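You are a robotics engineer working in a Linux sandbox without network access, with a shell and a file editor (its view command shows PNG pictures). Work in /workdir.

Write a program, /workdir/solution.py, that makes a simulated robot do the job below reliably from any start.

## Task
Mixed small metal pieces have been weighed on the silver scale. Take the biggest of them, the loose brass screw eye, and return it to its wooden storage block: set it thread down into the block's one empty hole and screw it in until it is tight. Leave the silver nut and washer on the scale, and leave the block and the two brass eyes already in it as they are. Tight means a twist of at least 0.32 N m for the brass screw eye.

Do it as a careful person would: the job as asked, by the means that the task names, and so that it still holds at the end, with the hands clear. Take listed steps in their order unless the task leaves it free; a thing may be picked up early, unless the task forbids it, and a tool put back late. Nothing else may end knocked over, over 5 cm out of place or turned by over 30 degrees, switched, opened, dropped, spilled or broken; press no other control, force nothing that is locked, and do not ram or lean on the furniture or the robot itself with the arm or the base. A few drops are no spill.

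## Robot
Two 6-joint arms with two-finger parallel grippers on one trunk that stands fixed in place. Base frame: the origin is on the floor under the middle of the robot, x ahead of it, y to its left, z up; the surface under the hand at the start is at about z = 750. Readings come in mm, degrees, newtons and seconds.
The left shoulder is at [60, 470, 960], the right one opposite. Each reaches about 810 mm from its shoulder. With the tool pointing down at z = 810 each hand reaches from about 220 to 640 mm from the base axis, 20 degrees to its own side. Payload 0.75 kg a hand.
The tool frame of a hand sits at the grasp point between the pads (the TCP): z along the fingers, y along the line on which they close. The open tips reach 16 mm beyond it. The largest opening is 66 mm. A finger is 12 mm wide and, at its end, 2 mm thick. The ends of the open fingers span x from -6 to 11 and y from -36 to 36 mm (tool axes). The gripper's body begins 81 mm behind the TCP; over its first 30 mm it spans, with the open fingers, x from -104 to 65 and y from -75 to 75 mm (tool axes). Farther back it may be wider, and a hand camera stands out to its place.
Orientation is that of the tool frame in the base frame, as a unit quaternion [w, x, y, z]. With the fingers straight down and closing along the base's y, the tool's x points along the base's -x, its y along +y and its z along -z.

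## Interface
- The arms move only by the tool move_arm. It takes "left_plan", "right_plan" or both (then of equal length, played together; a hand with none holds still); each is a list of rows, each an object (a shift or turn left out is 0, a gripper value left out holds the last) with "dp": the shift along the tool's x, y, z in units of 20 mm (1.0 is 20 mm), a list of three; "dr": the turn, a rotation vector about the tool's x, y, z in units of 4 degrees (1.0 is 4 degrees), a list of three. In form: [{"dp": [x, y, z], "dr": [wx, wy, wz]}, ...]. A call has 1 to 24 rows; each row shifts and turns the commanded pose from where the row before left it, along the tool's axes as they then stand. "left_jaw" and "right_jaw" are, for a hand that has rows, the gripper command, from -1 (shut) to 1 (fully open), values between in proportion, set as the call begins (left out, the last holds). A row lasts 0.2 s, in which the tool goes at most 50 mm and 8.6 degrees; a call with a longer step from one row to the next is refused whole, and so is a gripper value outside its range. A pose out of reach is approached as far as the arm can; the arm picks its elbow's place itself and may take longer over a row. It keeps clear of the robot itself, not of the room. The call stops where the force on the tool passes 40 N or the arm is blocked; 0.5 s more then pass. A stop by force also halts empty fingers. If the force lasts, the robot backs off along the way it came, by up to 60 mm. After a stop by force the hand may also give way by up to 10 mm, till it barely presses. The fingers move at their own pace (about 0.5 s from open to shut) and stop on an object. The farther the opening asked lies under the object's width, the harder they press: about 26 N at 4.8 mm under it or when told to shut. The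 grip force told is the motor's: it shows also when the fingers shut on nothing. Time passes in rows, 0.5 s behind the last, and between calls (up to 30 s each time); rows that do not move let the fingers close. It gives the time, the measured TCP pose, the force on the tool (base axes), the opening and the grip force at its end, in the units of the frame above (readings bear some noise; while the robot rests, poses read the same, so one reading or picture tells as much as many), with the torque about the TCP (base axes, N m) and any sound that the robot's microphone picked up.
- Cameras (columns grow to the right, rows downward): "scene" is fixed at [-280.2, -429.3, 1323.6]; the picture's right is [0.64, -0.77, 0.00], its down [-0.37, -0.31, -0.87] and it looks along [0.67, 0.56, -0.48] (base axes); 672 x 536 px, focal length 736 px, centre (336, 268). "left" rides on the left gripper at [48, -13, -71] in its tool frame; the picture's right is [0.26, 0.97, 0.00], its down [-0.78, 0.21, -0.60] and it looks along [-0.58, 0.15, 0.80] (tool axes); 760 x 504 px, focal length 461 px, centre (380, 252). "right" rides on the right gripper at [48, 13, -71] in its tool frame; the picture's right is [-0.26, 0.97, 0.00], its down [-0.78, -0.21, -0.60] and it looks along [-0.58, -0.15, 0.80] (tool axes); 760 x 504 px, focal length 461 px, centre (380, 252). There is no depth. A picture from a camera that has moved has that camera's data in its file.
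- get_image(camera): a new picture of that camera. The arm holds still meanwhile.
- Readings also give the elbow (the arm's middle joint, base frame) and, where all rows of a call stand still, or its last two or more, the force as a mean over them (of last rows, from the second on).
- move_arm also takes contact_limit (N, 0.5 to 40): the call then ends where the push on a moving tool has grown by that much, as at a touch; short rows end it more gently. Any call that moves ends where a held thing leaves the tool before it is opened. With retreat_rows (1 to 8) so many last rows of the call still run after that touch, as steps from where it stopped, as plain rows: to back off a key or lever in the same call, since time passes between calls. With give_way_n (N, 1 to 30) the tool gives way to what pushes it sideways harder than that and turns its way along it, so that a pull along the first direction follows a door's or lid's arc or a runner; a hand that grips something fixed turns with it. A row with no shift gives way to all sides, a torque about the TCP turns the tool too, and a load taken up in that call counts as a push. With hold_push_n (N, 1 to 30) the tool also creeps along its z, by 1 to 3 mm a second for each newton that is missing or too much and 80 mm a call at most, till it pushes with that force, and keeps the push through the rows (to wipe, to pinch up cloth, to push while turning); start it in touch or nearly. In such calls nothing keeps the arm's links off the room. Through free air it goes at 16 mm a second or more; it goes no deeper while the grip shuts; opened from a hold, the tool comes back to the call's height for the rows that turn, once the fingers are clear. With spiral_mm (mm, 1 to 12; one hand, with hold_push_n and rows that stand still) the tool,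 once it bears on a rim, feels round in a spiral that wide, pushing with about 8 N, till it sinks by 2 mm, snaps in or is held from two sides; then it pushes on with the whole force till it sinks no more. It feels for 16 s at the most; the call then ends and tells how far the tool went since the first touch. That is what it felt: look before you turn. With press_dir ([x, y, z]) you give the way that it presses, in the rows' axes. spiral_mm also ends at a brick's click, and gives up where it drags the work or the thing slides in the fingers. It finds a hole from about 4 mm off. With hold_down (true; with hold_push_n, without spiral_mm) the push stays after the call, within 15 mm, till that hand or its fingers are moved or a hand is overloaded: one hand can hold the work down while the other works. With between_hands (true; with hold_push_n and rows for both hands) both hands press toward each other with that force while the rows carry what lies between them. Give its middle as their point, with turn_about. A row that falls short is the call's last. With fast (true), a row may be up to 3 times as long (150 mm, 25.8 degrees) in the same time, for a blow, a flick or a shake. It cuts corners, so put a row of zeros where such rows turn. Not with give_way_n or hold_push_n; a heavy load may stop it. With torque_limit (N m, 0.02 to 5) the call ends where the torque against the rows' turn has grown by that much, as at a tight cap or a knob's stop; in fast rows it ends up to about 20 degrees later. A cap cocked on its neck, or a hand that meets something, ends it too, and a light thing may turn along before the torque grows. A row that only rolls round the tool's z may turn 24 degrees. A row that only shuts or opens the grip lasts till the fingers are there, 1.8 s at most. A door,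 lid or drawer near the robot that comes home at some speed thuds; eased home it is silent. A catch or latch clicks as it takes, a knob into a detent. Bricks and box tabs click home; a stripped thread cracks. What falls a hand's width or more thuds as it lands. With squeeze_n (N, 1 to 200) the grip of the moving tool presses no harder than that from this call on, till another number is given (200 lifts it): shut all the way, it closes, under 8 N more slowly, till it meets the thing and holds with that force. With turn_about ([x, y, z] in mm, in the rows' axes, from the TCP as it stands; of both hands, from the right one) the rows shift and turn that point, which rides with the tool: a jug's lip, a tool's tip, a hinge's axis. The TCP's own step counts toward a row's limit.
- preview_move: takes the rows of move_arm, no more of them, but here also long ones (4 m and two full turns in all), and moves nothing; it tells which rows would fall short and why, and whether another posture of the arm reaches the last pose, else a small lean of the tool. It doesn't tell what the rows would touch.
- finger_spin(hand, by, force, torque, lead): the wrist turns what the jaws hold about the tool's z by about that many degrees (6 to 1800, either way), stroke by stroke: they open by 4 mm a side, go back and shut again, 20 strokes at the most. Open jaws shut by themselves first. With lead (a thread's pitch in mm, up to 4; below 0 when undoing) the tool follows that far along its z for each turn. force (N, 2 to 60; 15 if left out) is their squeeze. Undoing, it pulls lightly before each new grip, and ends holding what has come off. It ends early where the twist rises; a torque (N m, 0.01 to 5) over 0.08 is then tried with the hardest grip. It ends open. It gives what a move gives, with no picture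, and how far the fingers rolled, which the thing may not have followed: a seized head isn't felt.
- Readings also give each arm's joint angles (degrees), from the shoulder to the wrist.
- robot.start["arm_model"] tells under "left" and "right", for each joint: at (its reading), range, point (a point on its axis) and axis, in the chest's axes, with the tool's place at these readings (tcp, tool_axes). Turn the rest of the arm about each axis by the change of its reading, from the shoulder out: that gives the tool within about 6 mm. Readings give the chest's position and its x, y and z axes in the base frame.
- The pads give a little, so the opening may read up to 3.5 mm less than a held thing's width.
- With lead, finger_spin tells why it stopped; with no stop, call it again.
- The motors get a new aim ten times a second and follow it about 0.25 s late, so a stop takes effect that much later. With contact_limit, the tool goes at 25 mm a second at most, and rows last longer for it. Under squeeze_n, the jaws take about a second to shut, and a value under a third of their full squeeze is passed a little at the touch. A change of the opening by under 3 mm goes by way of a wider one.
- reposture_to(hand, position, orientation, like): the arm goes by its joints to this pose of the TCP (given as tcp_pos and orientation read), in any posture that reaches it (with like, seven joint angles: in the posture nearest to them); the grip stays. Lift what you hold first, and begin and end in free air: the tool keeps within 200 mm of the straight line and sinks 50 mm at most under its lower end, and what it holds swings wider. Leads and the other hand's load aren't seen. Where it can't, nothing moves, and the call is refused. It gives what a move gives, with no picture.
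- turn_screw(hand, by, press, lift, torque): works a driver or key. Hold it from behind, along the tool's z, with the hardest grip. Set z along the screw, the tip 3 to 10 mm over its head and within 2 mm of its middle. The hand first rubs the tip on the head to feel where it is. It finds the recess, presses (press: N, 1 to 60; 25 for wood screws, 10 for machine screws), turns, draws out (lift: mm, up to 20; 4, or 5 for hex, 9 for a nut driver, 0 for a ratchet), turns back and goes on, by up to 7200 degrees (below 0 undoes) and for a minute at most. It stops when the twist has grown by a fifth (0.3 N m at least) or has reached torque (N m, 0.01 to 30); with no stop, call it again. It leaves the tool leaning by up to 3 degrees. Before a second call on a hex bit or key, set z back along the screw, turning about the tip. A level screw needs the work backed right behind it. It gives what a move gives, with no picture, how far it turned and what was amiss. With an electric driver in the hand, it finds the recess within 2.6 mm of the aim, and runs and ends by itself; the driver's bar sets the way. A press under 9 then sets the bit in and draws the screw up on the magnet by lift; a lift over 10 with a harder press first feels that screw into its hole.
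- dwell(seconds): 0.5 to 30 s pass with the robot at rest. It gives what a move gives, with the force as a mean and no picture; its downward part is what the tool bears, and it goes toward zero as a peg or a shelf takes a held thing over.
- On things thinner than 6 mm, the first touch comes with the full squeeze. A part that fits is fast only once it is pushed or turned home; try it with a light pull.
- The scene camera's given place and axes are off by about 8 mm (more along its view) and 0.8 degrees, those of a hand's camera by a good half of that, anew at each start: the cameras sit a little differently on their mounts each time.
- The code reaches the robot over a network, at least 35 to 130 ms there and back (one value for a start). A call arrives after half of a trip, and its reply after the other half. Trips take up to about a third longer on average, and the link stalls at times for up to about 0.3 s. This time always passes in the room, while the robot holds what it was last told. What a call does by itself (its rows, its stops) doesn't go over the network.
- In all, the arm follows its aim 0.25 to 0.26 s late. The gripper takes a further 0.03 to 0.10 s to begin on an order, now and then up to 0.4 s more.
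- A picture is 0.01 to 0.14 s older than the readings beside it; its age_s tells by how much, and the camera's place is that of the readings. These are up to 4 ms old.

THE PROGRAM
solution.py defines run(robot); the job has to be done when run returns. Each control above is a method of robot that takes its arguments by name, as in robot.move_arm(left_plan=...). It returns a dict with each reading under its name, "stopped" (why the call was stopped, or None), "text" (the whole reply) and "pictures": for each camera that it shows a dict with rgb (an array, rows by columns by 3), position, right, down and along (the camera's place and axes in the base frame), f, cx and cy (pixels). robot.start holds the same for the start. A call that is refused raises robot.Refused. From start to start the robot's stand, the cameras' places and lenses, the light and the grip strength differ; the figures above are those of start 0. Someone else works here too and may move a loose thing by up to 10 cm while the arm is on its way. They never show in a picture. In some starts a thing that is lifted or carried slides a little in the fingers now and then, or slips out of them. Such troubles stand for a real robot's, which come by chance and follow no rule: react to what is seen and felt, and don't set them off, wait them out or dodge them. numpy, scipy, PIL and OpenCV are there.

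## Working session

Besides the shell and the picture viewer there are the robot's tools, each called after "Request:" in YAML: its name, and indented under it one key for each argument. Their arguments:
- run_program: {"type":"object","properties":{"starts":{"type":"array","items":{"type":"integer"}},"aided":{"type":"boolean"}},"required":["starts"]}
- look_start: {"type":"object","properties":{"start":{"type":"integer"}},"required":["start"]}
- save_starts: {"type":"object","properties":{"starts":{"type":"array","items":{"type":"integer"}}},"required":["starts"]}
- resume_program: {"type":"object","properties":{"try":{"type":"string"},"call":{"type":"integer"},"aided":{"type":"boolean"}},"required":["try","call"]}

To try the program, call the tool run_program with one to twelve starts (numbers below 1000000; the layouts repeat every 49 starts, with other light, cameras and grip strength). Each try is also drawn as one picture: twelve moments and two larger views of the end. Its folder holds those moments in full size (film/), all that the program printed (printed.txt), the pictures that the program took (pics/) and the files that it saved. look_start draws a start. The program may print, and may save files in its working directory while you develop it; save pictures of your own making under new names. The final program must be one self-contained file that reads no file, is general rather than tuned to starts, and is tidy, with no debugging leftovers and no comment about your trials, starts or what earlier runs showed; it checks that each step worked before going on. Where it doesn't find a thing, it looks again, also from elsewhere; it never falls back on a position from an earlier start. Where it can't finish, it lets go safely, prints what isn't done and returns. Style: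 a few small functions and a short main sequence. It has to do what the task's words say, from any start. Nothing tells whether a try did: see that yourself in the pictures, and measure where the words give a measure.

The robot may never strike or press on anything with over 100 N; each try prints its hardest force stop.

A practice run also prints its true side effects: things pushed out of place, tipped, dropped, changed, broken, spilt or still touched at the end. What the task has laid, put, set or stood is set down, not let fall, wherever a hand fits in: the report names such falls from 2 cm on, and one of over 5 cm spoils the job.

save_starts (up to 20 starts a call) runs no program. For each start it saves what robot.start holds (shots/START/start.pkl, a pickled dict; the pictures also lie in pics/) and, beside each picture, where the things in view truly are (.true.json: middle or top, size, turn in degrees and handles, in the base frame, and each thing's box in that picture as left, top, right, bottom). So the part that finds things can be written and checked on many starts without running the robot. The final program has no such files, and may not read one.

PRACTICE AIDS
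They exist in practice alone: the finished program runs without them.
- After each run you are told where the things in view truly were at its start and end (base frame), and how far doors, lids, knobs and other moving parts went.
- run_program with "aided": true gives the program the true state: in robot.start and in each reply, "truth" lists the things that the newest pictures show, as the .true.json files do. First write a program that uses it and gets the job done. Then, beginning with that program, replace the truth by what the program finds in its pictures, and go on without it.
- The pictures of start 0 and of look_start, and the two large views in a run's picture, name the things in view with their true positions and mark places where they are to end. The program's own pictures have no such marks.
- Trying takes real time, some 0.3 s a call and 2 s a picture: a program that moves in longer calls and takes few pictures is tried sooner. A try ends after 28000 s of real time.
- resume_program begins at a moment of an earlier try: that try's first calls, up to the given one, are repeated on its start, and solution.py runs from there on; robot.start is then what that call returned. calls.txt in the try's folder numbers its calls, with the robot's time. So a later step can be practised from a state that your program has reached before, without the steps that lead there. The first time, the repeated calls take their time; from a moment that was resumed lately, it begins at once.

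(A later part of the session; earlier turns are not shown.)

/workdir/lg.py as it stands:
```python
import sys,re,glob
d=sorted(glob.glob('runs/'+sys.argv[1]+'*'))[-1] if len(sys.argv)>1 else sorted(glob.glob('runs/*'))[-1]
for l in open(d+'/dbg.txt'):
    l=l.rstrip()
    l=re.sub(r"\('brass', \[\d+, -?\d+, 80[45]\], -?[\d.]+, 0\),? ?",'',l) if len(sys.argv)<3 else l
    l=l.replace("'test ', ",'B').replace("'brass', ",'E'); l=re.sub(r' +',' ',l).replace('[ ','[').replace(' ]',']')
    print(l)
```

```bash
cd /workdir; python3 lg.py | cut -c1-170 | awk 'NR>22' | grep -v fit_block | awk '/inspect/{n++} n<2||n>16||/inspect/'
```

```text
 search_block ([[296.65 -69.45 795.95] z[0. 0. 1.] x[-0. -1. 0.]], 0.96)
v10 r [293.5 -66.1 899.9] w 5.1 m 0.2 [(B[310, -130, 772], -90.0, 0), (E[297, -66, 874], 16.0, 8),]
 search_held_eye ([[293.5 -66.11 900.9] z[0.05 -0.13 -0.99] x[0.25 -0.96 0.14]], 0.59)
v11 r [297.9 -81.3 879.9] w 5.0 m 0.2 [(B[310, -130, 772], -90.0, 0), (E[299, -79, 852], 16.0, 0),]
 search_held_eye ([[297.96 -81.44 880.89] z[-0. 0. -1.] x[0.25 -0.97 -0.]], 0.59)
 r T [309.8 -74. 873.1] err [1.69 1.27 1.73] [0.5 -0.3 -0.] F [-3.2 -6.5 3.2] tz 0.07 w 5.0 q6 -58
 r T [308.6 -74.6 871.2] err [0.07 -0.81 -0.54] [0. 0. 0.] F [7.4 9.2 1.2] tz 0.14 w 5.0 q6 -58
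 r T [309.4 -72.1 869.4] err [0.93 -0.02 -0.] [0.1 -0.1 -0.] F [-8.8 -14.3 -0.3] tz 0.05 w 5.0 q6 -58
 r T [309. -71.5 867.6] err [-0.28 -0.22 -0.07] [-0.2 -0. 0.1] F [-3.2 -6.4 3.4] tz 0.04 w 5.0 q6 -58
 r T [309.7 -70.6 865.7] err [0.1 0.69 0.47] [-0.2 -0. 0.1] F [-11.6 -15.6 0.7] tz -0.07 w 5.1 q6 -58
 r T [309.6 -70.6 863.9] err [0.07 0.87 1.91] [0.1 -0.2 -0.] F [7. 9.4 14.7] tz 0.11 w 5.1 q6 -58
 r T [309.6 -70.6 862.1] err [0.06 0.87 3.74] [0.2 -0.3 -0.] F [7.3 6.9 15.8] tz 0.16 w 5.1 q6 -58
 r T [309.9 -71.6 862.4] err [-0.94 -0.23 -0.22] [-0.2 0.1 0.] F [-8.8 -17.9 1.] tz -0.03 w 5.0 q6 45
 r T [309.9 -71.6 864.9] err [-0.54 -0.23 -0.72] [-0.3 0.2 0.] F [-2.8 -4.4 -10.7] tz 0.0 w 5.0 q6 45
v12 r [309.4 -71.8 864.2] w 5.0 m 0.2 [(B[310, -126, 774], -91.0, 1), (E[311, -66, 839], -74.0, 1), (E[310, -126, 805], -91.0, 1), (E[309, -186, 805], -91.0, 1)]
 r T [312.9 -66.6 870.9] err [-1.44 -0.83 -4.32] [-0.4 0.4 -0.1] F [-10.7 -15.5 -3.1] tz 0.0 w 5.0 q6 45
v13 r [311.5 -67.4 866.6] w 5.0 m 0.2 [(B[311, -120, 775], -91.0, 1), (E[313, -62, 842], -75.0, 1), (E[311, -121, 807], -91.0, 1), (E[310, -181, 805], -91.0, 1)]
 r T [309.9 -71.6 864.9] err [-1.54 -0.73 -2.32] [-0.1 0.2 0.1] F [10.8 17.8 -5.1] tz -0.05 w 5.0 q6 45
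 r T [309.2 -71.8 864.] err [-1.01 0.58 -2.25] [0.1 0.1 0.2] F [-10.7 -16.2 -1.6] tz 0.04 w 5.0 q6 135
v14 r [298.8 -74.5 888.3] w 46.2 m 0.2 [(B[311, -127, 772], -91.0, 0), (E[312, -67, 837], -164.0, 0),]
 inspect ([[309.16 -69.68 797.02] z[0. -0. 1.] x[-0.03 -1. -0.]], 66.39)
 shut r 5.0 [309.4 -69.3 865.7] [0.4 -0.1 -3.]
 r T [309.2 -69.7 862.5] err [1.14 -0.42 0.68] [-0.1 -0.1 0.2] F [0.9 0.9 9.3] tz 0.05 w 5.0 q6 129
v15 r [299.7 -71.7 887.8] w 46.0 m 0.2 [(B[311, -126, 772], -92.0, 0), (E[312, -66, 835], 16.0, 0),]
 inspect ([[309.63 -69.2 796.99] z[0. -0. 1.] x[-0.04 -1. -0.]], 64.90)
 inspect ([[309.18 -68.75 797.] z[0. -0. 1.] x[-0.03 -1. -0.]], 63.13)
 inspect ([[308.49 -68.41 796.79] z[0. -0. 1.] x[-0.03 -1. -0.]], 61.50)
 inspect ([[308.58 -68.01 797.12] z[0. -0. 1.] x[-0.04 -1. -0.]], 59.40)
 inspect ([[308.17 -67.56 797.19] z[0. -0. 1.] x[-0.04 -1. -0.]], 57.97)
 inspect ([[308.08 -66.8 797.2] z[0. -0. 1.] x[-0.04 -1. -0.]], 56.12)
 inspect ([[308.04 -65.7 797.33] z[0. -0. 1.] x[-0.04 -1. -0.]], 54.47)
 inspect ([[307.69 -65.89 797.22] z[0. -0. 1.] x[-0.04 -1. -0.]], 52.55)
 inspect ([[306.81 -66.21 797.16] z[0. -0. 1.] x[-0.04 -1. -0.]], 51.27)
 inspect ([[307.19 -65.89 797.11] z[0. -0. 1.] x[-0.04 -1. -0.]], 49.17)
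 inspect ([[306.97 -64.8 797.36] z[0. -0. 1.] x[-0.04 -1. -0.]], 47.81)
 inspect ([[306.87 -64.52 797.14] z[0. -0. 1.] x[-0.03 -1. -0.]], 45.88)
 inspect ([[306.38 -64.62 797.13] z[0. -0. 1.] x[-0.03 -1. -0.]], 44.26)
 inspect ([[306.26 -64.48 797.16] z[0. -0. 1.] x[-0.03 -1. -0.]], 42.40)
 inspect ([[306.38 -64.27 797.24] z[0. -0. 1.] x[-0.03 -1. -0.]], 40.87)
 inspect ([[307.34 -62.63 797.22] z[0. -0. 1.] x[-0.04 -1. -0.]], 38.93)
 shut r 5.0 [307.2 -63.3 836.7] [-0.9 0.7 1.1]
 r T [307.3 -62.6 834.7] err [0.06 0.83 0.28] [0.1 0.2 0.4] F [2. 1.6 9.2] tz 0.06 w 5.0 q6 130
v31 r [296.6 -65.6 857.4] w 45.7 m 0.2 [(B[308, -119, 772], -91.0, 0), (E[309, -59, 808], 16.0, 0),]
 inspect ([[306.76 -62.25 797.22] z[0. 0. 1.] x[-0.04 -1. 0.]], 37.39)
 shut r 4.6 [305.7 -62.2 817.8] [-4.8 -6.8 -0.5]
 r T 25.0 [306.8 -62.2 813.2] err [-0.56 -0.15 1.38] [-0.5 -0.4 0.4] F [2.2 7.5 33.5] tz 0.08 w 4.7 q6 -50
 r T 25.0 [306.8 -62.2 813.2] err [-0.56 -0.25 1.38] [-0.5 -0.5 0.8] F [1.8 6.5 23.1] tz 0.13 w 4.6 q6 -44
 r T 25.0 [306.8 -62.2 813.2] err [-0.56 -0.35 1.38] [-0.5 -0.5 1.5] F [-4.9 -4.1 19.9] tz 0.13 w 4.6 q6 -39
 r T 25.0 [306.8 -62.2 813.2] err [-0.56 -0.35 1.28] [-0.6 -0.7 1.4] F [-1.9 2.6 23.4] tz 0.22 w 4.6 q6 -32
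 r T 25.0 [306.8 -62.2 813.2] err [-0.56 -0.45 1.38] [-0.7 -0.7 1.8] F [-5.3 -3.5 20.6] tz 0.21 w 4.6 q6 -27
 r T 25.0 [306.8 -62.2 813.2] err [-0.56 -0.65 1.28] [-0.7 -0.6 1.7] F [3.3 10.4 25.4] tz 0.34 w 4.6 q6 -21
 r T 25.0 [306.8 -62.2 813.2] err [-0.46 -0.55 1.18] [-0.6 -0.6 2.1] F [2.2 9.7 26.] tz 0.4 w 4.6 q6 -18
 r T 25.0 [306.8 -62.2 813.2] err [-0.36 -0.55 1.18] [-0.5 -0.7 2.2] F [3.4 9.8 25.5] tz 0.5 w 4.6 q6 -15
 r T 25.0 [306.8 -62.2 813.2] err [-0.36 -0.65 1.28] [-0.6 -0.5 2.] F [-2.1 1.8 22.7] tz 0.43 w 4.6 q6 -12
 r T 25.0 [306.8 -62.2 813.2] err [-0.36 -0.65 1.28] [-0.6 -0.7 1.7] F [1.7 6.5 24.8] tz 0.29 w 4.6 q6 -9
 r T 25.0 [306.8 -62.2 813.2] err [-0.46 -0.75 1.28] [-0.6 -0.6 1.6] F [-5.2 -3.8 20.8] tz 0.29 w 4.7 q6 -3
 r T 25.0 [306.8 -62.2 813.2] err [-0.46 -0.75 1.28] [-0.7 -0.6 1.7] F [2.4 7.5 24.5] tz 0.38 w 4.7 q6 3
 r T 25.0 [306.8 -62.2 813.2] err [-0.46 -0.75 1.28] [-0.6 -0.7 1.8] F [4.6 12. 26.2] tz 0.42 w 4.6 q6 6
 r T 25.0 [306.8 -62.2 813.2] err [-0.46 -0.85 1.28] [-0.7 -0.7 1.8] F [-1.7 1.3 22.4] tz 0.31 w 4.6 q6 9
 r T 25.0 [306.8 -62.2 813.2] err [-0.46 -0.85 1.28] [-0.5 -0.6 1.7] F [1.4 5.2 24.9] tz 0.36 w 4.6 q6 12
 r T 25.0 [306.8 -62.2 813.2] err [-0.56 -0.85 1.28] [-0.6 -0.6 1.6] F [-6.7 -5.8 18.6] tz 0.24 w 4.6 q6 15
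 r T 25.0 [306.8 -62.2 813.2] err [-0.46 -0.85 1.28] [-0.6 -0.6 1.9] F [2.9 8.7 25.4] tz 0.36 w 4.6 q6 21
 r T 25.0 [306.8 -62.2 813.2] err [-0.46 -0.85 1.28] [-0.5 -0.7 2.] F [3.7 11.5 25.2] tz 0.4 w 4.6 q6 24
 r T 25.0 [306.8 -62.2 813.2] err [-0.46 -0.85 1.28] [-0.6 -0.7 1.8] F [2.7 7.2 24.6] tz 0.42 w 4.6 q6 27
 r T 25.0 [306.8 -62.2 813.2] err [-0.56 -0.85 1.28] [-0.6 -0.6 1.9] F [-3.5 -1.4 20.5] tz 0.37 w 4.6 q6 30
 r T 25.0 [306.8 -62.2 813.2] err [-0.46 -0.85 1.28] [-0.5 -0.6 2.1] F [3. 9.4 24.6] tz 0.41 w 4.6 q6 33
 r T 25.0 [306.8 -62.2 813.2] err [-0.56 -0.85 1.28] [-0.6 -0.7 1.8] F [-6.6 -5.5 19.8] tz 0.31 w 4.6 q6 36
 r T 25.0 [306.8 -62.2 813.2] err [-0.46 -0.85 1.28] [-0.5 -0.8 1.9] F [2.7 6.9 24.6] tz 0.39 w 4.6 q6 39
 r T 25.0 [306.8 -62.2 813.2] err [-0.46 -0.85 1.28] [-0.5 -0.6 1.7] F [1.4 5.2 23.3] tz 0.39 w 4.6 q6 42
 r T 25.0 [306.8 -62.2 813.2] err [-0.56 -0.95 1.38] [-0.5 -0.7 2.] F [-6.4 -7.3 18.6] tz 0.33 w 4.6 q6 45
 r T 25.0 [306.8 -62.2 813.2] err [-0.46 -0.85 1.28] [-0.6 -0.6 1.9] F [2. 6.1 24.4] tz 0.42 w 4.6 q6 48
 r T 25.0 [306.8 -62.2 813.2] err [-0.46 -0.85 1.38] [-0.5 -0.7 2.] F [-1. 2.4 22.7] tz 0.38 w 4.6 q6 51
 r T 25.0 [306.8 -62.2 813.2] err [-0.46 -0.95 1.38] [-0.6 -0.6 2.2] F [-6.8 -5.3 19.1] tz 0.38 w 4.6 q6 54
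 r T 25.0 [306.8 -62.2 813.2] err [-0.46 -0.85 1.28] [-0.5 -0.6 2.2] F [1. 3.6 24.9] tz 0.49 w 4.6 q6 57
 r T 25.0 [306.8 -62.2 813.2] err [-0.46 -0.85 1.38] [-0.7 -0.7 2.] F [-5.7 -5.9 19.9] tz 0.35 w 4.6 q6 60
 r T 25.0 [306.8 -62.2 813.2] err [-0.36 -0.85 1.28] [-0.6 -0.7 2.2] F [3.9 10.4 24.8] tz 0.5 w 4.6 q6 63
 r T 25.0 [306.8 -62.2 813.2] err [-0.36 -0.85 1.38] [-0.5 -0.6 2.] F [-5.4 -5.9 19.5] tz 0.25 w 4.6 q6 66
 r T 25.0 [306.8 -62.2 813.2] err [-0.36 -0.75 1.38] [-0.5 -0.7 1.9] F [-3.6 -3.6 21.] tz 0.3 w 4.7 q6 72
 r T 25.0 [306.8 -62.2 813.2] err [-0.26 -0.75 1.38] [-0.5 -0.6 1.8] F [-3.9 -3.4 20.] tz 0.32 w 4.7 q6 78
 r T 25.0 [306.8 -62.2 813.2] err [-0.16 -0.65 1.38] [-0.6 -0.6 2.] F [2.5 8.9 25.7] tz 0.36 w 4.7 q6 81
 r T 25.0 [306.8 -62.2 813.2] err [-0.16 -0.75 1.38] [-0.5 -0.6 1.7] F [-5.7 -6. 18.6] tz 0.27 w 4.7 q6 84
 r T 25.0 [306.8 -62.2 813.2] err [-0.06 -0.65 1.38] [-0.5 -0.8 1.6] F [-5.1 -3.9 20.2] tz 0.31 w 4.7 q6 90
 r T 25.0 [306.8 -62.2 813.2] err [-0.06 -0.75 1.38] [-0.5 -0.7 1.5] F [-6.7 -7.2 18.7] tz 0.2 w 4.7 q6 93
 r T 25.0 [306.8 -62.2 813.2] err [0.04 -0.65 1.48] [-0.5 -0.7 1.6] F [-1.6 2.3 21.3] tz 0.24 w 4.7 q6 99
 r T 25.0 [306.8 -62.2 813.2] err [0.04 -1.05 1.28] [-0.5 -0.7 1.8] F [0.2 3.9 21.9] tz 0.26 w 4.7 q6 105
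 r T 25.0 [306.8 -62.2 813.2] err [0.14 -1.05 1.28] [-0.5 -0.7 1.7] F [-0.6 -0.1 21.] tz 0.32 w 4.7 q6 111
 r T 25.0 [306.8 -62.2 813.2] err [0.14 -1.05 1.28] [-0.5 -0.7 1.7] F [-3.6 -2.4 19.9] tz 0.3 w 5.2 q6 114
 r T 25.0 [306.8 -62.2 813.2] err [0.24 -1.15 1.28] [-0.5 -0.8 1.7] F [-1. 1.1 20.5] tz 0.32 w 5.2 q6 120
 r T 25.0 [306.8 -62.2 813.2] err [0.34 -1.15 1.18] [-0.5 -0.7 1.9] F [1.1 6.5 22.2] tz 0.46 w 5.2 q6 123
 r T 25.0 [306.8 -62.2 813.2] err [0.44 -1.15 1.18] [-0.5 -0.6 2.] F [1.9 4.3 23.1] tz 0.38 w 5.2 q6 126
 r T 25.0 [306.8 -62.2 813.2] err [0.44 -1.25 1.18] [-0.6 -0.7 1.5] F [-2.2 -2.2 20.8] tz 0.3 w 5.2 q6 129
 r T [306.8 -62.2 815.2] err [0.54 -0.45 0.78] [-0.2 -0.2 0.5] F [-4.8 -6.3 -9.] tz 0.09 w 5.1 q6 130
v32 r [295.1 -66.8 858.7] w 45.6 m 0.2 [(B[307, -120, 772], -92.0, 0), (E[309, -60, 806], -153.0, 0),]
 inspect ([[306.43 -63.43 797.26] z[0. 0. 1.] x[-0.04 -1. 0.]], 35.65)
 shut r 5.2 [306.4 -63.3 817.1] [5.9 11.3 -1.9]
 r T 25.0 [306.4 -63.4 813.3] err [0.17 -0.67 1.34] [-0.5 -0.4 0.7] F [4.9 12.7 33.5] tz 0.0 w 5.2 q6 -50
 r T 25.0 [306.4 -63.4 813.3] err [-0.03 -0.87 1.44] [-0.6 -0.6 0.9] F [1.8 5.1 21.8] tz 0.14 w 5.1 q6 -44
 r T 25.0 [306.4 -63.4 813.3] err [-0.13 -0.97 1.44] [-0.7 -0.5 1.3] F [-4.8 -3. 18.3] tz 0.21 w 5.1 q6 -39
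 r T 25.0 [306.4 -63.4 813.3] err [-0.13 -0.97 1.34] [-0.7 -0.6 1.5] F [-4.8 -3.7 19.1] tz 0.22 w 5.1 q6 -33
 r T 25.0 [306.4 -63.4 813.3] err [-0.03 -1.07 1.34] [-0.8 -0.6 1.8] F [2.2 8.4 24.2] tz 0.37 w 5.1 q6 -27
 r T 25.0 [306.4 -63.4 813.3] err [-0.03 -1.07 1.34] [-0.7 -0.6 1.9] F [5.3 12. 25.1] tz 0.43 w 5.1 q6 -24
 r T 25.0 [306.4 -63.4 813.3] err [-0.03 -1.17 1.34] [-0.7 -0.6 2.] F [3.6 11.1 24.7] tz 0.43 w 5.1 q6 -21
 r T 25.0 [306.4 -63.4 813.3] err [-0.03 -1.17 1.44] [-0.6 -0.5 2.1] F [3.6 8.2 23.1] tz 0.36 w 5.1 q6 -18
 r T 25.0 [306.4 -63.4 813.3] err [-0.13 -1.47 1.34] [-0.6 -0.6 1.7] F [1.4 6.4 23.4] tz 0.32 w 5.1 q6 -15
 r T 25.0 [306.4 -63.4 813.3] err [-0.13 -1.57 1.44] [-0.6 -0.5 2.1] F [-4.2 -1.2 19.5] tz 0.38 w 5.1 q6 -13
 r T 25.0 [306.4 -63.4 813.3] err [-0.13 -1.57 1.44] [-0.6 -0.6 1.8] F [1.1 5.3 22.9] tz 0.34 w 5.1 q6 -9
 r T 25.0 [306.4 -63.4 813.3] err [-0.13 -1.67 1.34] [-0.7 -0.6 1.9] F [2.2 6.8 22.7] tz 0.36 w 5.2 q6 -6
 r T 25.0 [306.4 -63.4 813.3] err [-0.23 -1.67 1.44] [-0.6 -0.6 1.7] F [3.1 6.4 23.7] tz 0.35 w 5.1 q6 -3
 r T 25.0 [306.4 -63.4 813.3] err [-0.23 -1.67 1.44] [-0.7 -0.6 1.4] F [0.4 4.5 23.] tz 0.23 w 5.2 q6 0
 r T 25.0 [306.4 -63.4 813.3] err [-0.33 -1.77 1.44] [-0.7 -0.6 1.4] F [0.7 3.2 22.] tz 0.28 w 5.2 q6 6
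 r T 25.0 [306.4 -63.4 813.3] err [-0.33 -1.77 1.44] [-0.8 -0.6 1.8] F [2.4 8.4 22.8] tz 0.37 w 5.2 q6 12
 r T 25.0 [306.4 -63.4 813.3] err [-0.33 -1.77 1.44] [-0.7 -0.6 2.1] F [4.9 11.1 24.4] tz 0.41 w 5.2 q6 15
 r T 25.0 [306.4 -63.4 813.3] err [-0.33 -1.77 1.44] [-0.6 -0.5 2.1] F [4.3 10.7 23.8] tz 0.35 w 5.1 q6 18
 r T 25.0 [306.4 -63.4 813.3] err [-0.43 -1.77 1.44] [-0.6 -0.6 1.8] F [2.2 8.4 22.2] tz 0.42 w 5.1 q6 21
 r T 25.0 [306.4 -63.4 813.3] err [-0.43 -1.87 1.44] [-0.7 -0.6 1.7] F [-7. -6.2 17.9] tz 0.29 w 5.1 q6 24
 r T 25.0 [306.4 -63.4 813.3] err [-0.53 -1.87 1.44] [-0.6 -0.6 1.5] F [-4.3 -2.8 19.3] tz 0.27 w 5.2 q6 30
 r T 25.0 [306.4 -63.4 813.3] err [-0.53 -1.87 1.44] [-0.6 -0.5 1.8] F [-1.1 3. 21.3] tz 0.35 w 5.1 q6 36
 r T 25.0 [306.4 -63.4 813.3] err [-0.53 -1.77 1.44] [-0.6 -0.6 1.8] F [2.8 6.9 23.4] tz 0.37 w 5.1 q6 39
 r T 25.0 [306.4 -63.4 813.3] err [-0.53 -1.77 1.44] [-0.6 -0.6 2.] F [2.7 7.5 23.5] tz 0.42 w 5.1 q6 42
 r T 25.0 [306.4 -63.4 813.3] err [-0.53 -1.77 1.44] [-0.6 -0.6 2.2] F [4. 10.2 25.] tz 0.49 w 5.1 q6 44
 r T 25.0 [306.4 -63.4 813.3] err [-0.63 -1.87 1.54] [-0.7 -0.5 1.7] F [-5.3 -5.7 19.] tz 0.36 w 5.1 q6 48
 r T 25.0 [306.4 -63.4 813.3] err [-0.53 -1.77 1.44] [-0.6 -0.6 1.7] F [2. 7.3 23.9] tz 0.36 w 5.1 q6 51
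 r T 25.0 [306.4 -63.4 813.3] err [-0.63 -1.87 1.44] [-0.7 -0.6 2.1] F [-2.9 -1. 22.2] tz 0.33 w 5.1 q6 54
 r T 25.0 [306.4 -63.4 813.3] err [-0.63 -1.87 1.54] [-0.6 -0.6 1.7] F [-6.4 -5.9 18.1] tz 0.39 w 5.1 q6 57
 r T 25.0 [306.4 -63.4 813.3] err [-0.53 -1.77 1.44] [-0.7 -0.7 2.2] F [2.8 6.4 24.2] tz 0.39 w 5.1 q6 60
 r T 25.0 [306.4 -63.4 813.3] err [-0.63 -1.87 1.54] [-0.7 -0.6 2.] F [-6. -5.2 17.6] tz 0.36 w 5.1 q6 63
 r T 25.0 [306.4 -63.4 813.3] err [-0.53 -1.77 1.44] [-0.6 -0.6 1.9] F [1.8 6.6 22.5] tz 0.44 w 5.2 q6 66
 r T 25.0 [306.4 -63.4 813.3] err [-0.43 -1.77 1.44] [-0.6 -0.5 2.2] F [4.9 10.8 23.7] tz 0.44 w 5.2 q6 68
 r T 25.0 [306.4 -63.4 813.3] err [-0.53 -1.77 1.54] [-0.6 -0.5 1.9] F [-6.3 -5. 18.2] tz 0.31 w 5.2 q6 72
 r T 25.0 [306.4 -63.4 813.3] err [-0.43 -1.77 1.54] [-0.5 -0.6 2.] F [1.1 5.5 21.7] tz 0.41 w 5.2 q6 75
 r T 25.0 [306.4 -63.4 813.3] err [-0.43 -1.77 1.54] [-0.6 -0.6 1.6] F [-6.4 -5.8 18.8] tz 0.34 w 5.2 q6 78
 r T 25.0 [306.4 -63.4 813.3] err [-0.43 -1.77 1.54] [-0.6 -0.6 1.9] F [-6. -6.8 17.9] tz 0.3 w 5.2 q6 81
 r T 25.0 [306.4 -63.4 813.3] err [-0.33 -1.67 1.54] [-0.7 -0.6 1.8] F [-4.3 -3.1 19.4] tz 0.35 w 5.2 q6 87
 r T 25.0 [306.4 -63.4 813.3] err [-0.23 -1.67 1.54] [-0.6 -0.6 2.1] F [3.7 9.2 24.4] tz 0.47 w 5.3 q6 90
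 r T 25.0 [306.4 -63.4 813.3] err [-0.23 -1.67 1.54] [-0.7 -0.6 1.7] F [-5.7 -6. 18.1] tz 0.26 w 5.3 q6 93
 r T 25.0 [306.4 -63.4 813.3] err [-0.23 -1.67 1.54] [-0.6 -0.6 1.7] F [-5.5 -3.7 18.5] tz 0.28 w 5.2 q6 99
 r T 25.0 [306.4 -63.4 813.3] err [-0.13 -1.57 1.64] [-0.6 -0.7 1.7] F [-5.5 -4.7 18.7] tz 0.22 w 5.2 q6 105
 r T 25.0 [306.4 -63.4 813.3] err [-0.03 -1.57 1.64] [-0.7 -0.6 1.6] F [-5.7 -6.2 18.6] tz 0.22 w 5.2 q6 111
 r T 25.0 [306.4 -63.4 813.3] err [0.07 -1.47 1.54] [-0.6 -0.6 1.8] F [1.1 4.4 21.8] tz 0.37 w 5.3 q6 117
 r T 25.0 [306.4 -63.4 813.3] err [0.17 -1.47 1.54] [-0.7 -0.6 2.1] F [3.4 7.2 23.7] tz 0.38 w 5.2 q6 120
 r T 25.0 [306.4 -63.4 813.3] err [0.17 -1.57 1.64] [-0.6 -0.6 1.7] F [-7.4 -6.6 18.2] tz 0.3 w 5.2 q6 123
 r T 25.0 [306.4 -63.4 813.3] err [0.37 -1.57 1.54] [-0.7 -0.6 1.9] F [2.9 9.3 23.7] tz 0.34 w 5.2 q6 129
 r T 25.0 [306.4 -63.4 813.3] err [0.37 -1.57 1.54] [-0.7 -0.7 2.4] F [2.2 7.7 24.] tz 0.49 w 5.2 q6 131
 r T 25.0 [306.4 -63.4 813.3] err [0.57 -1.67 1.44] [-0.6 -0.5 2.6] F [-3.6 -3.1 18.9] tz 0.51 w 5.2 q6 134
 r T 25.0 [306.4 -63.4 813.3] err [0.57 -1.77 1.54] [-0.7 -0.6 2.1] F [-5.3 -6.7 17.7] tz 0.44 w 5.3 q6 137
 r T 25.0 [306.4 -63.4 813.3] err [0.77 -1.77 1.44] [-0.7 -0.7 3.] F [4.5 10.8 24.] tz 0.69 w 5.5 q6 140
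 r T 25.0 [306.4 -63.4 813.3] err [0.77 -1.87 1.44] [-0.7 -0.7 3.2] F [7.9 13.9 24.9] tz 0.71 w 5.6 q6 142
 r T 25.0 [306.4 -63.4 813.3] err [-0.23 -2.77 1.24] [-0.9 -0.4 2.8] F [-1.1 -1.1 22.2] tz 0.72 w 5.6 q6 146
 r T 25.0 [306.4 -63.4 813.3] err [-0.13 -2.87 1.24] [-0.9 -0.5 3.6] F [1.3 2.2 22.8] tz 0.86 w 5.4 q6 148
 r T 25.0 [306.4 -63.4 813.3] err [-0.63 -3.17 1.34] [-1. -0.4 3.3] F [-1. -1.3 24.1] tz 0.81 w 5.8 q6 151
 r T 25.0 [306.4 -63.4 813.3] err [-0.63 -3.27 1.34] [-1. -0.3 4.] F [1.9 4.4 23.6] tz 0.91 w 6.0 q6 154
 r T [306.4 -63.4 815.3] err [-0.33 -1.77 0.84] [-0.5 0. 0.7] F [-3.2 -6.1 -1.4] tz 0.17 w 5.2 q6 156
v33 r [296.7 -62.9 857.4] w 45.9 m 0.2 [(B[296, -122, 772], -101.0, 0),]
 inspect ([[305.07 -66.17 797.38] z[0. -0. 1.] x[-0.2 -0.98 -0.]], 35.02)
 shut r 5.4 [304.7 -65.3 817.7] [1.5 2.5 -2.]
 r T 25.0 [305.1 -66.2 813.4] err [-0.77 0.67 1.12] [-0. -0.6 0.1] F [2.5 8.5 31.7] tz 0.0 w 4.9 q6 -50
 r T 25.0 [305.1 -66.2 813.4] err [-0.87 0.37 1.22] [-0.2 -0.6 1.4] F [-5.8 -5.3 17.5] tz 0.1 w 4.8 q6 -45
 r T 25.0 [305.1 -66.2 813.4] err [-0.87 -0.23 1.12] [-0.4 -0.5 1.3] F [-4.9 -3.6 19.1] tz 0.11 w 4.8 q6 -39
 r T 25.0 [305.1 -66.2 813.4] err [-0.87 -0.53 1.02] [-0.4 -0.7 1.] F [0. 4.1 23.3] tz 0.15 w 4.8 q6 -32
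 r T 25.0 [305.1 -66.2 813.4] err [-0.87 -0.73 1.02] [-0.5 -0.7 2.3] F [1.6 6.9 25.1] tz 0.49 w 4.9 q6 -27
 r T 25.0 [305.1 -66.2 813.4] err [-0.67 -0.73 1.22] [-0.5 -0.6 3.2] F [0.2 2.6 23.3] tz 0.72 w 5.2 q6 -26
 r T 25.0 [305.1 -66.2 813.4] err [-0.67 -0.83 1.32] [-0.5 -0.7 3.9] F [-0.2 0.9 24.2] tz 0.83 w 5.5 q6 -23
 r T 25.0 [305.1 -66.2 813.4] err [-0.67 -0.93 1.32] [-0.4 -0.7 3.8] F [1. 1.2 23.6] tz 0.81 w 5.8 q6 -20
 r T 25.0 [305.1 -66.2 813.4] err [-0.57 -1.03 1.22] [-0.5 -0.7 4.] F [1.4 2.3 25.1] tz 0.9 w 6.2 q6 -17
 r T 25.0 [305.1 -66.2 813.4] err [-0.47 -1.13 1.22] [-0.5 -0.8 4.1] F [3.6 6.4 23.] tz 0.95 w 6.1 q6 -14
 r T 25.0 [305.1 -66.2 813.4] err [-0.47 -1.23 1.22] [-0.6 -0.8 4.] F [4.7 7.8 24.9] tz 0.96 w 6.2 q6 -11
 r T 25.0 [305.1 -66.2 813.4] err [-0.57 -1.23 1.02] [-0.7 -0.8 4.2] F [-0.5 0.7 23.2] tz 0.93 w 6.7 q6 -8
 r T 25.0 [305.1 -66.2 813.4] err [-1.17 -1.33 1.12] [-0.7 -0.6 3.7] F [-2.7 -1.3 22.2] tz 0.87 w 6.8 q6 -5
 r T 25.0 [305.1 -66.2 813.4] err [-1.57 -1.03 1.12] [-0.7 -0.8 4.6] F [-0.2 2. 22.] tz 1.0 w 7.0 q6 -3
 r T 25.0 [305.1 -66.2 813.4] err [-1.67 -0.93 1.02] [-0.8 -0.9 4.8] F [-3.8 -2.4 20.3] tz 0.99 w 7.5 q6 0
 r T 25.0 [305.1 -66.2 813.4] err [-1.87 -0.83 1.02] [-0.9 -0.8 5.2] F [-2.4 -1.6 21.9] tz 1.1 w 7.3 q6 3
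 r T 25.0 [305.1 -66.2 813.4] err [-1.77 -0.83 1.02] [-0.8 -1. 4.9] F [-1.1 2.1 22.8] tz 1.03 w 7.4 q6 6
 r T 25.0 [305.1 -66.2 813.4] err [-1.67 -0.83 1.02] [-0.9 -1. 4.7] F [2.3 7.7 23.1] tz 1.11 w 7.7 q6 10
 r T 25.0 [305.1 -66.2 813.4] err [-1.67 -0.63 1.12] [-0.8 -1. 4.9] F [0. 3.7 22.] tz 1.03 w 7.8 q6 12
 r T 25.0 [305.1 -66.2 813.4] err [-2.27 -0.83 1.12] [-0.8 -0.7 3.9] F [-4.9 -3.4 21.6] tz 0.78 w 7.6 q6 16
 r T 25.0 [305.1 -66.2 813.4] err [-2.37 -0.73 1.12] [-0.8 -0.7 5.1] F [-2.5 1. 20.7] tz 1.07 w 7.5 q6 18
 r T 25.0 [305.1 -66.2 813.4] err [-2.07 -0.83 1.12] [-0.8 -0.9 5.2] F [-1.7 0. 21.1] tz 1.07 w 8.0 q6 21
 r T [305.1 -66.2 815.4] err [-2.27 0.57 0.62] [-0. 0.1 -0.3] F [-3.9 -3.6 -3.2] tz -0.06 w 5.0 q6 13
v34 r [308.1 -74.7 859.1] w 45.8 m 0.2 [(B[267, -107, 772], -130.0, 0),]
| the block is not where it was seen
```

```bash
cd /workdir && cat core.py
```

```text
import cv2
import numpy as np
from scipy.ndimage import gaussian_filter1d, map_coordinates
from scipy.optimize import least_squares
from scipy.spatial.transform import Rotation

X, Y, Z = np.eye(3)
DOWN = np.diag([-1.0, 1.0, -1.0])
JOINTS = [0, 1, 3, 4, 5, 6]
PLAY = np.radians([0.14, 1.1, 0.35, 0.1, 0.1, 0.1])
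STIFFNESS = np.array([43, 265, 227, 10.4, 37, 10.4]) * 1000
STILL = {'dp': [0, 0, 0]}


class Trouble(Exception):
    """A step did not work."""


def unit(v):
    return np.asarray(v, float) / np.linalg.norm(v)


def turn(vector):
    return Rotation.from_rotvec(vector).as_matrix()


def rot(axis, degrees):
    return turn(unit(axis) * np.radians(degrees))


def rotvec(R):
    return Rotation.from_matrix(R).as_rotvec()


def swing(a, b):
    """The shortest turn from direction a to direction b, as a rotation vector."""
    axis = np.cross(a, b)
    return axis / max(np.linalg.norm(axis), 1e-9) * np.arctan2(np.linalg.norm(axis), np.dot(a, b))


def frame(z, x):
    z = unit(z)
    x = unit(x - z * np.dot(x, z))
    return np.column_stack([x, np.cross(z, x), z])


def rows_between(a, b):
    (p0, R0), (p1, R1) = a, b
    spin = rotvec(R0.T @ R1)
    n = int(max(np.linalg.norm(p1 - p0) / 45, np.degrees(np.linalg.norm(spin)) / 8.4)) + 1
    return [{'dp': ((R0 @ turn(spin * i / n)).T @ (p1 - p0) / n / 20).tolist(),
             'dr': (np.degrees(spin) / n / 4).tolist()} for i in range(n)]


class Arm:
    """One arm. Its aims lead the soft joints by their play and by the sag that it has seen so far."""

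    def __init__(self, robot, side):
        self.robot, self.side = robot, side
        model, chest = robot.start['arm_model'][side], np.array(robot.start['chest position'])
        self.home = np.radians(model['at'])[JOINTS]
        self.limits = np.radians(model['range'])[JOINTS]
        self.pivots, self.axes = np.array(model['point'])[JOINTS] + chest, np.array(model['axis'])[JOINTS]
        self.tool = model['tcp'] + chest, Rotation.from_matrix(np.transpose(model['tool_axes'])).as_matrix()
        self.sag, self.slack, self.lean = np.zeros(6), PLAY, np.eye(3)
        self.read(robot.start)
        self.aim, self.goal, self.press = (self.p, self.R), self.q, 0.0

    def forward(self, q):
        R, t, pivots, axes = np.eye(3), np.zeros(3), [], []
        for pivot, axis, step in zip(self.pivots, self.axes, turn(self.axes * (q - self.home)[:, None])):
            pivots.append(R @ pivot + t)
            axes.append(R @ axis)
            t, R = t + R @ (pivot - step @ pivot), R @ step
        p = R @ self.tool[0] + t
        return p, R @ self.tool[1], np.vstack([np.cross(axes, p - np.array(pivots)).T, 200 * np.transpose(axes)])

    def inverse(self, p, R, q):
        """Joint angles near q for a pose, or None."""
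        for _ in range(40):
            p0, R0, J = self.forward(q)
            miss = np.r_[p - p0, 200 * rotvec(R @ R0.T)]
            if np.linalg.norm(miss) < 0.01:
                return q
            step = np.linalg.solve(J.T @ J + 4 * np.eye(6), J.T @ miss)
            q = q + step * min(1, 0.3 / np.abs(step).max())
        return None

    def read(self, reply):
        get = lambda name: np.array(reply[f'{self.side}_{name}'], float)
        self.p, self.told = get('tcp_pos'), Rotation.from_quat(np.roll(get('orientation'), -1)).as_matrix()
        angles = np.radians(get('joint angles'))[JOINTS]
        self.q = self.inverse(self.p, self.told, angles)
        if self.q is None:
            self.q = angles
        self.force, self.torque, self.width = get('wrist_force'), get('wrist_torque'), float(get('gripper_width'))

    @property
    def R(self):
        return self.lean @ self.told

    def route(self, q, p, R, step=30.0):
        """Joint angles along a straight way from q to a pose, rolling the way that the wrist can; None if out of reach."""
        (p0, R0, _), R = self.forward(q), self.lean.T @ R
        bend = swing(R0[:, 2], R[:, 2])
        roll = rotvec((turn(bend) @ R0).T @ R)[2]
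        for roll in (roll, roll - 2 * np.pi * np.sign(roll)):
            n = int(max(np.linalg.norm(p - p0) / step, np.degrees(np.hypot(np.linalg.norm(bend), roll)) / 7.6)) + 1
            path = [q]
            for k in np.arange(1, n + 1) / n:
                near = self.inverse(p0 + (p - p0) * k, turn(bend * k) @ R0 @ turn(Z * roll * k), path[-1])
                if near is None or np.any(near < self.limits[:, 0] + 0.02) or np.any(near > self.limits[:, 1] - 0.02):
                    break
                path.append(near)
            else:
                return path[1:]
        return None

    def play(self, rows, **options):
        for i in range(0, len(rows), 24):
            reply = self.robot.move_arm(**{self.side + '_plan': rows[i:i + 24]}, **options)
            self.read(reply)
            if reply['stopped']:
                self.aim, self.goal, self.press = self.forward(self.q + self.sag)[:2], self.q, 0.0
                raise Trouble(reply['stopped'])

    def jaws(self, opening):
        self.play([STILL] * 3, **{self.side + '_jaw': opening / 33 - 1})

    def move(self, *poses, step=30.0, touching=False, press=0.0):
        """Moves through the poses. In touch it goes on from the last goal, and may press down with that force."""
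        path = [self.goal if touching else self.q]
        for p, R in poses:
            way = self.route(path[-1], p, R, step)
            if way is None:
                raise Trouble(f'the {self.side} hand cannot reach {np.round(p)}')
            path += way
        path, self.goal = np.array(path), path[-1]
        ways = np.sign(np.diff(path, axis=0)) * (np.ptp(path, axis=0) > np.radians(0.06))
        loads = np.linspace(self.press, press, len(path))[:, None] * self.forward(self.goal)[2][2] / STIFFNESS
        rows, self.press = [], press
        for q in path + self.sag + np.vstack([ways[0], ways]) * self.slack - loads:
            aim = self.forward(q)[:2]
            rows += rows_between(self.aim, aim)
            self.aim = aim
        self.play(rows + [STILL])
        if not touching:
            miss = np.clip(self.goal - self.q, -0.03, 0.03)
            self.sag += 0.5 * miss
            self.slack = np.clip(self.slack + 0.2 * miss * ways[-1], 0.3 * PLAY, 2 * PLAY)

    def go(self, p, R, within=1.0, step=30.0):
        for _ in range(4):
            self.move((p, R), step=step)
            if max(np.linalg.norm(self.p - p), 100 * np.linalg.norm(rotvec(self.R @ R.T))) < within:
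                break

    def rise(self, z):
        if self.p[2] < z - 5:
            self.move((np.r_[self.p[:2], z], self.R))
```

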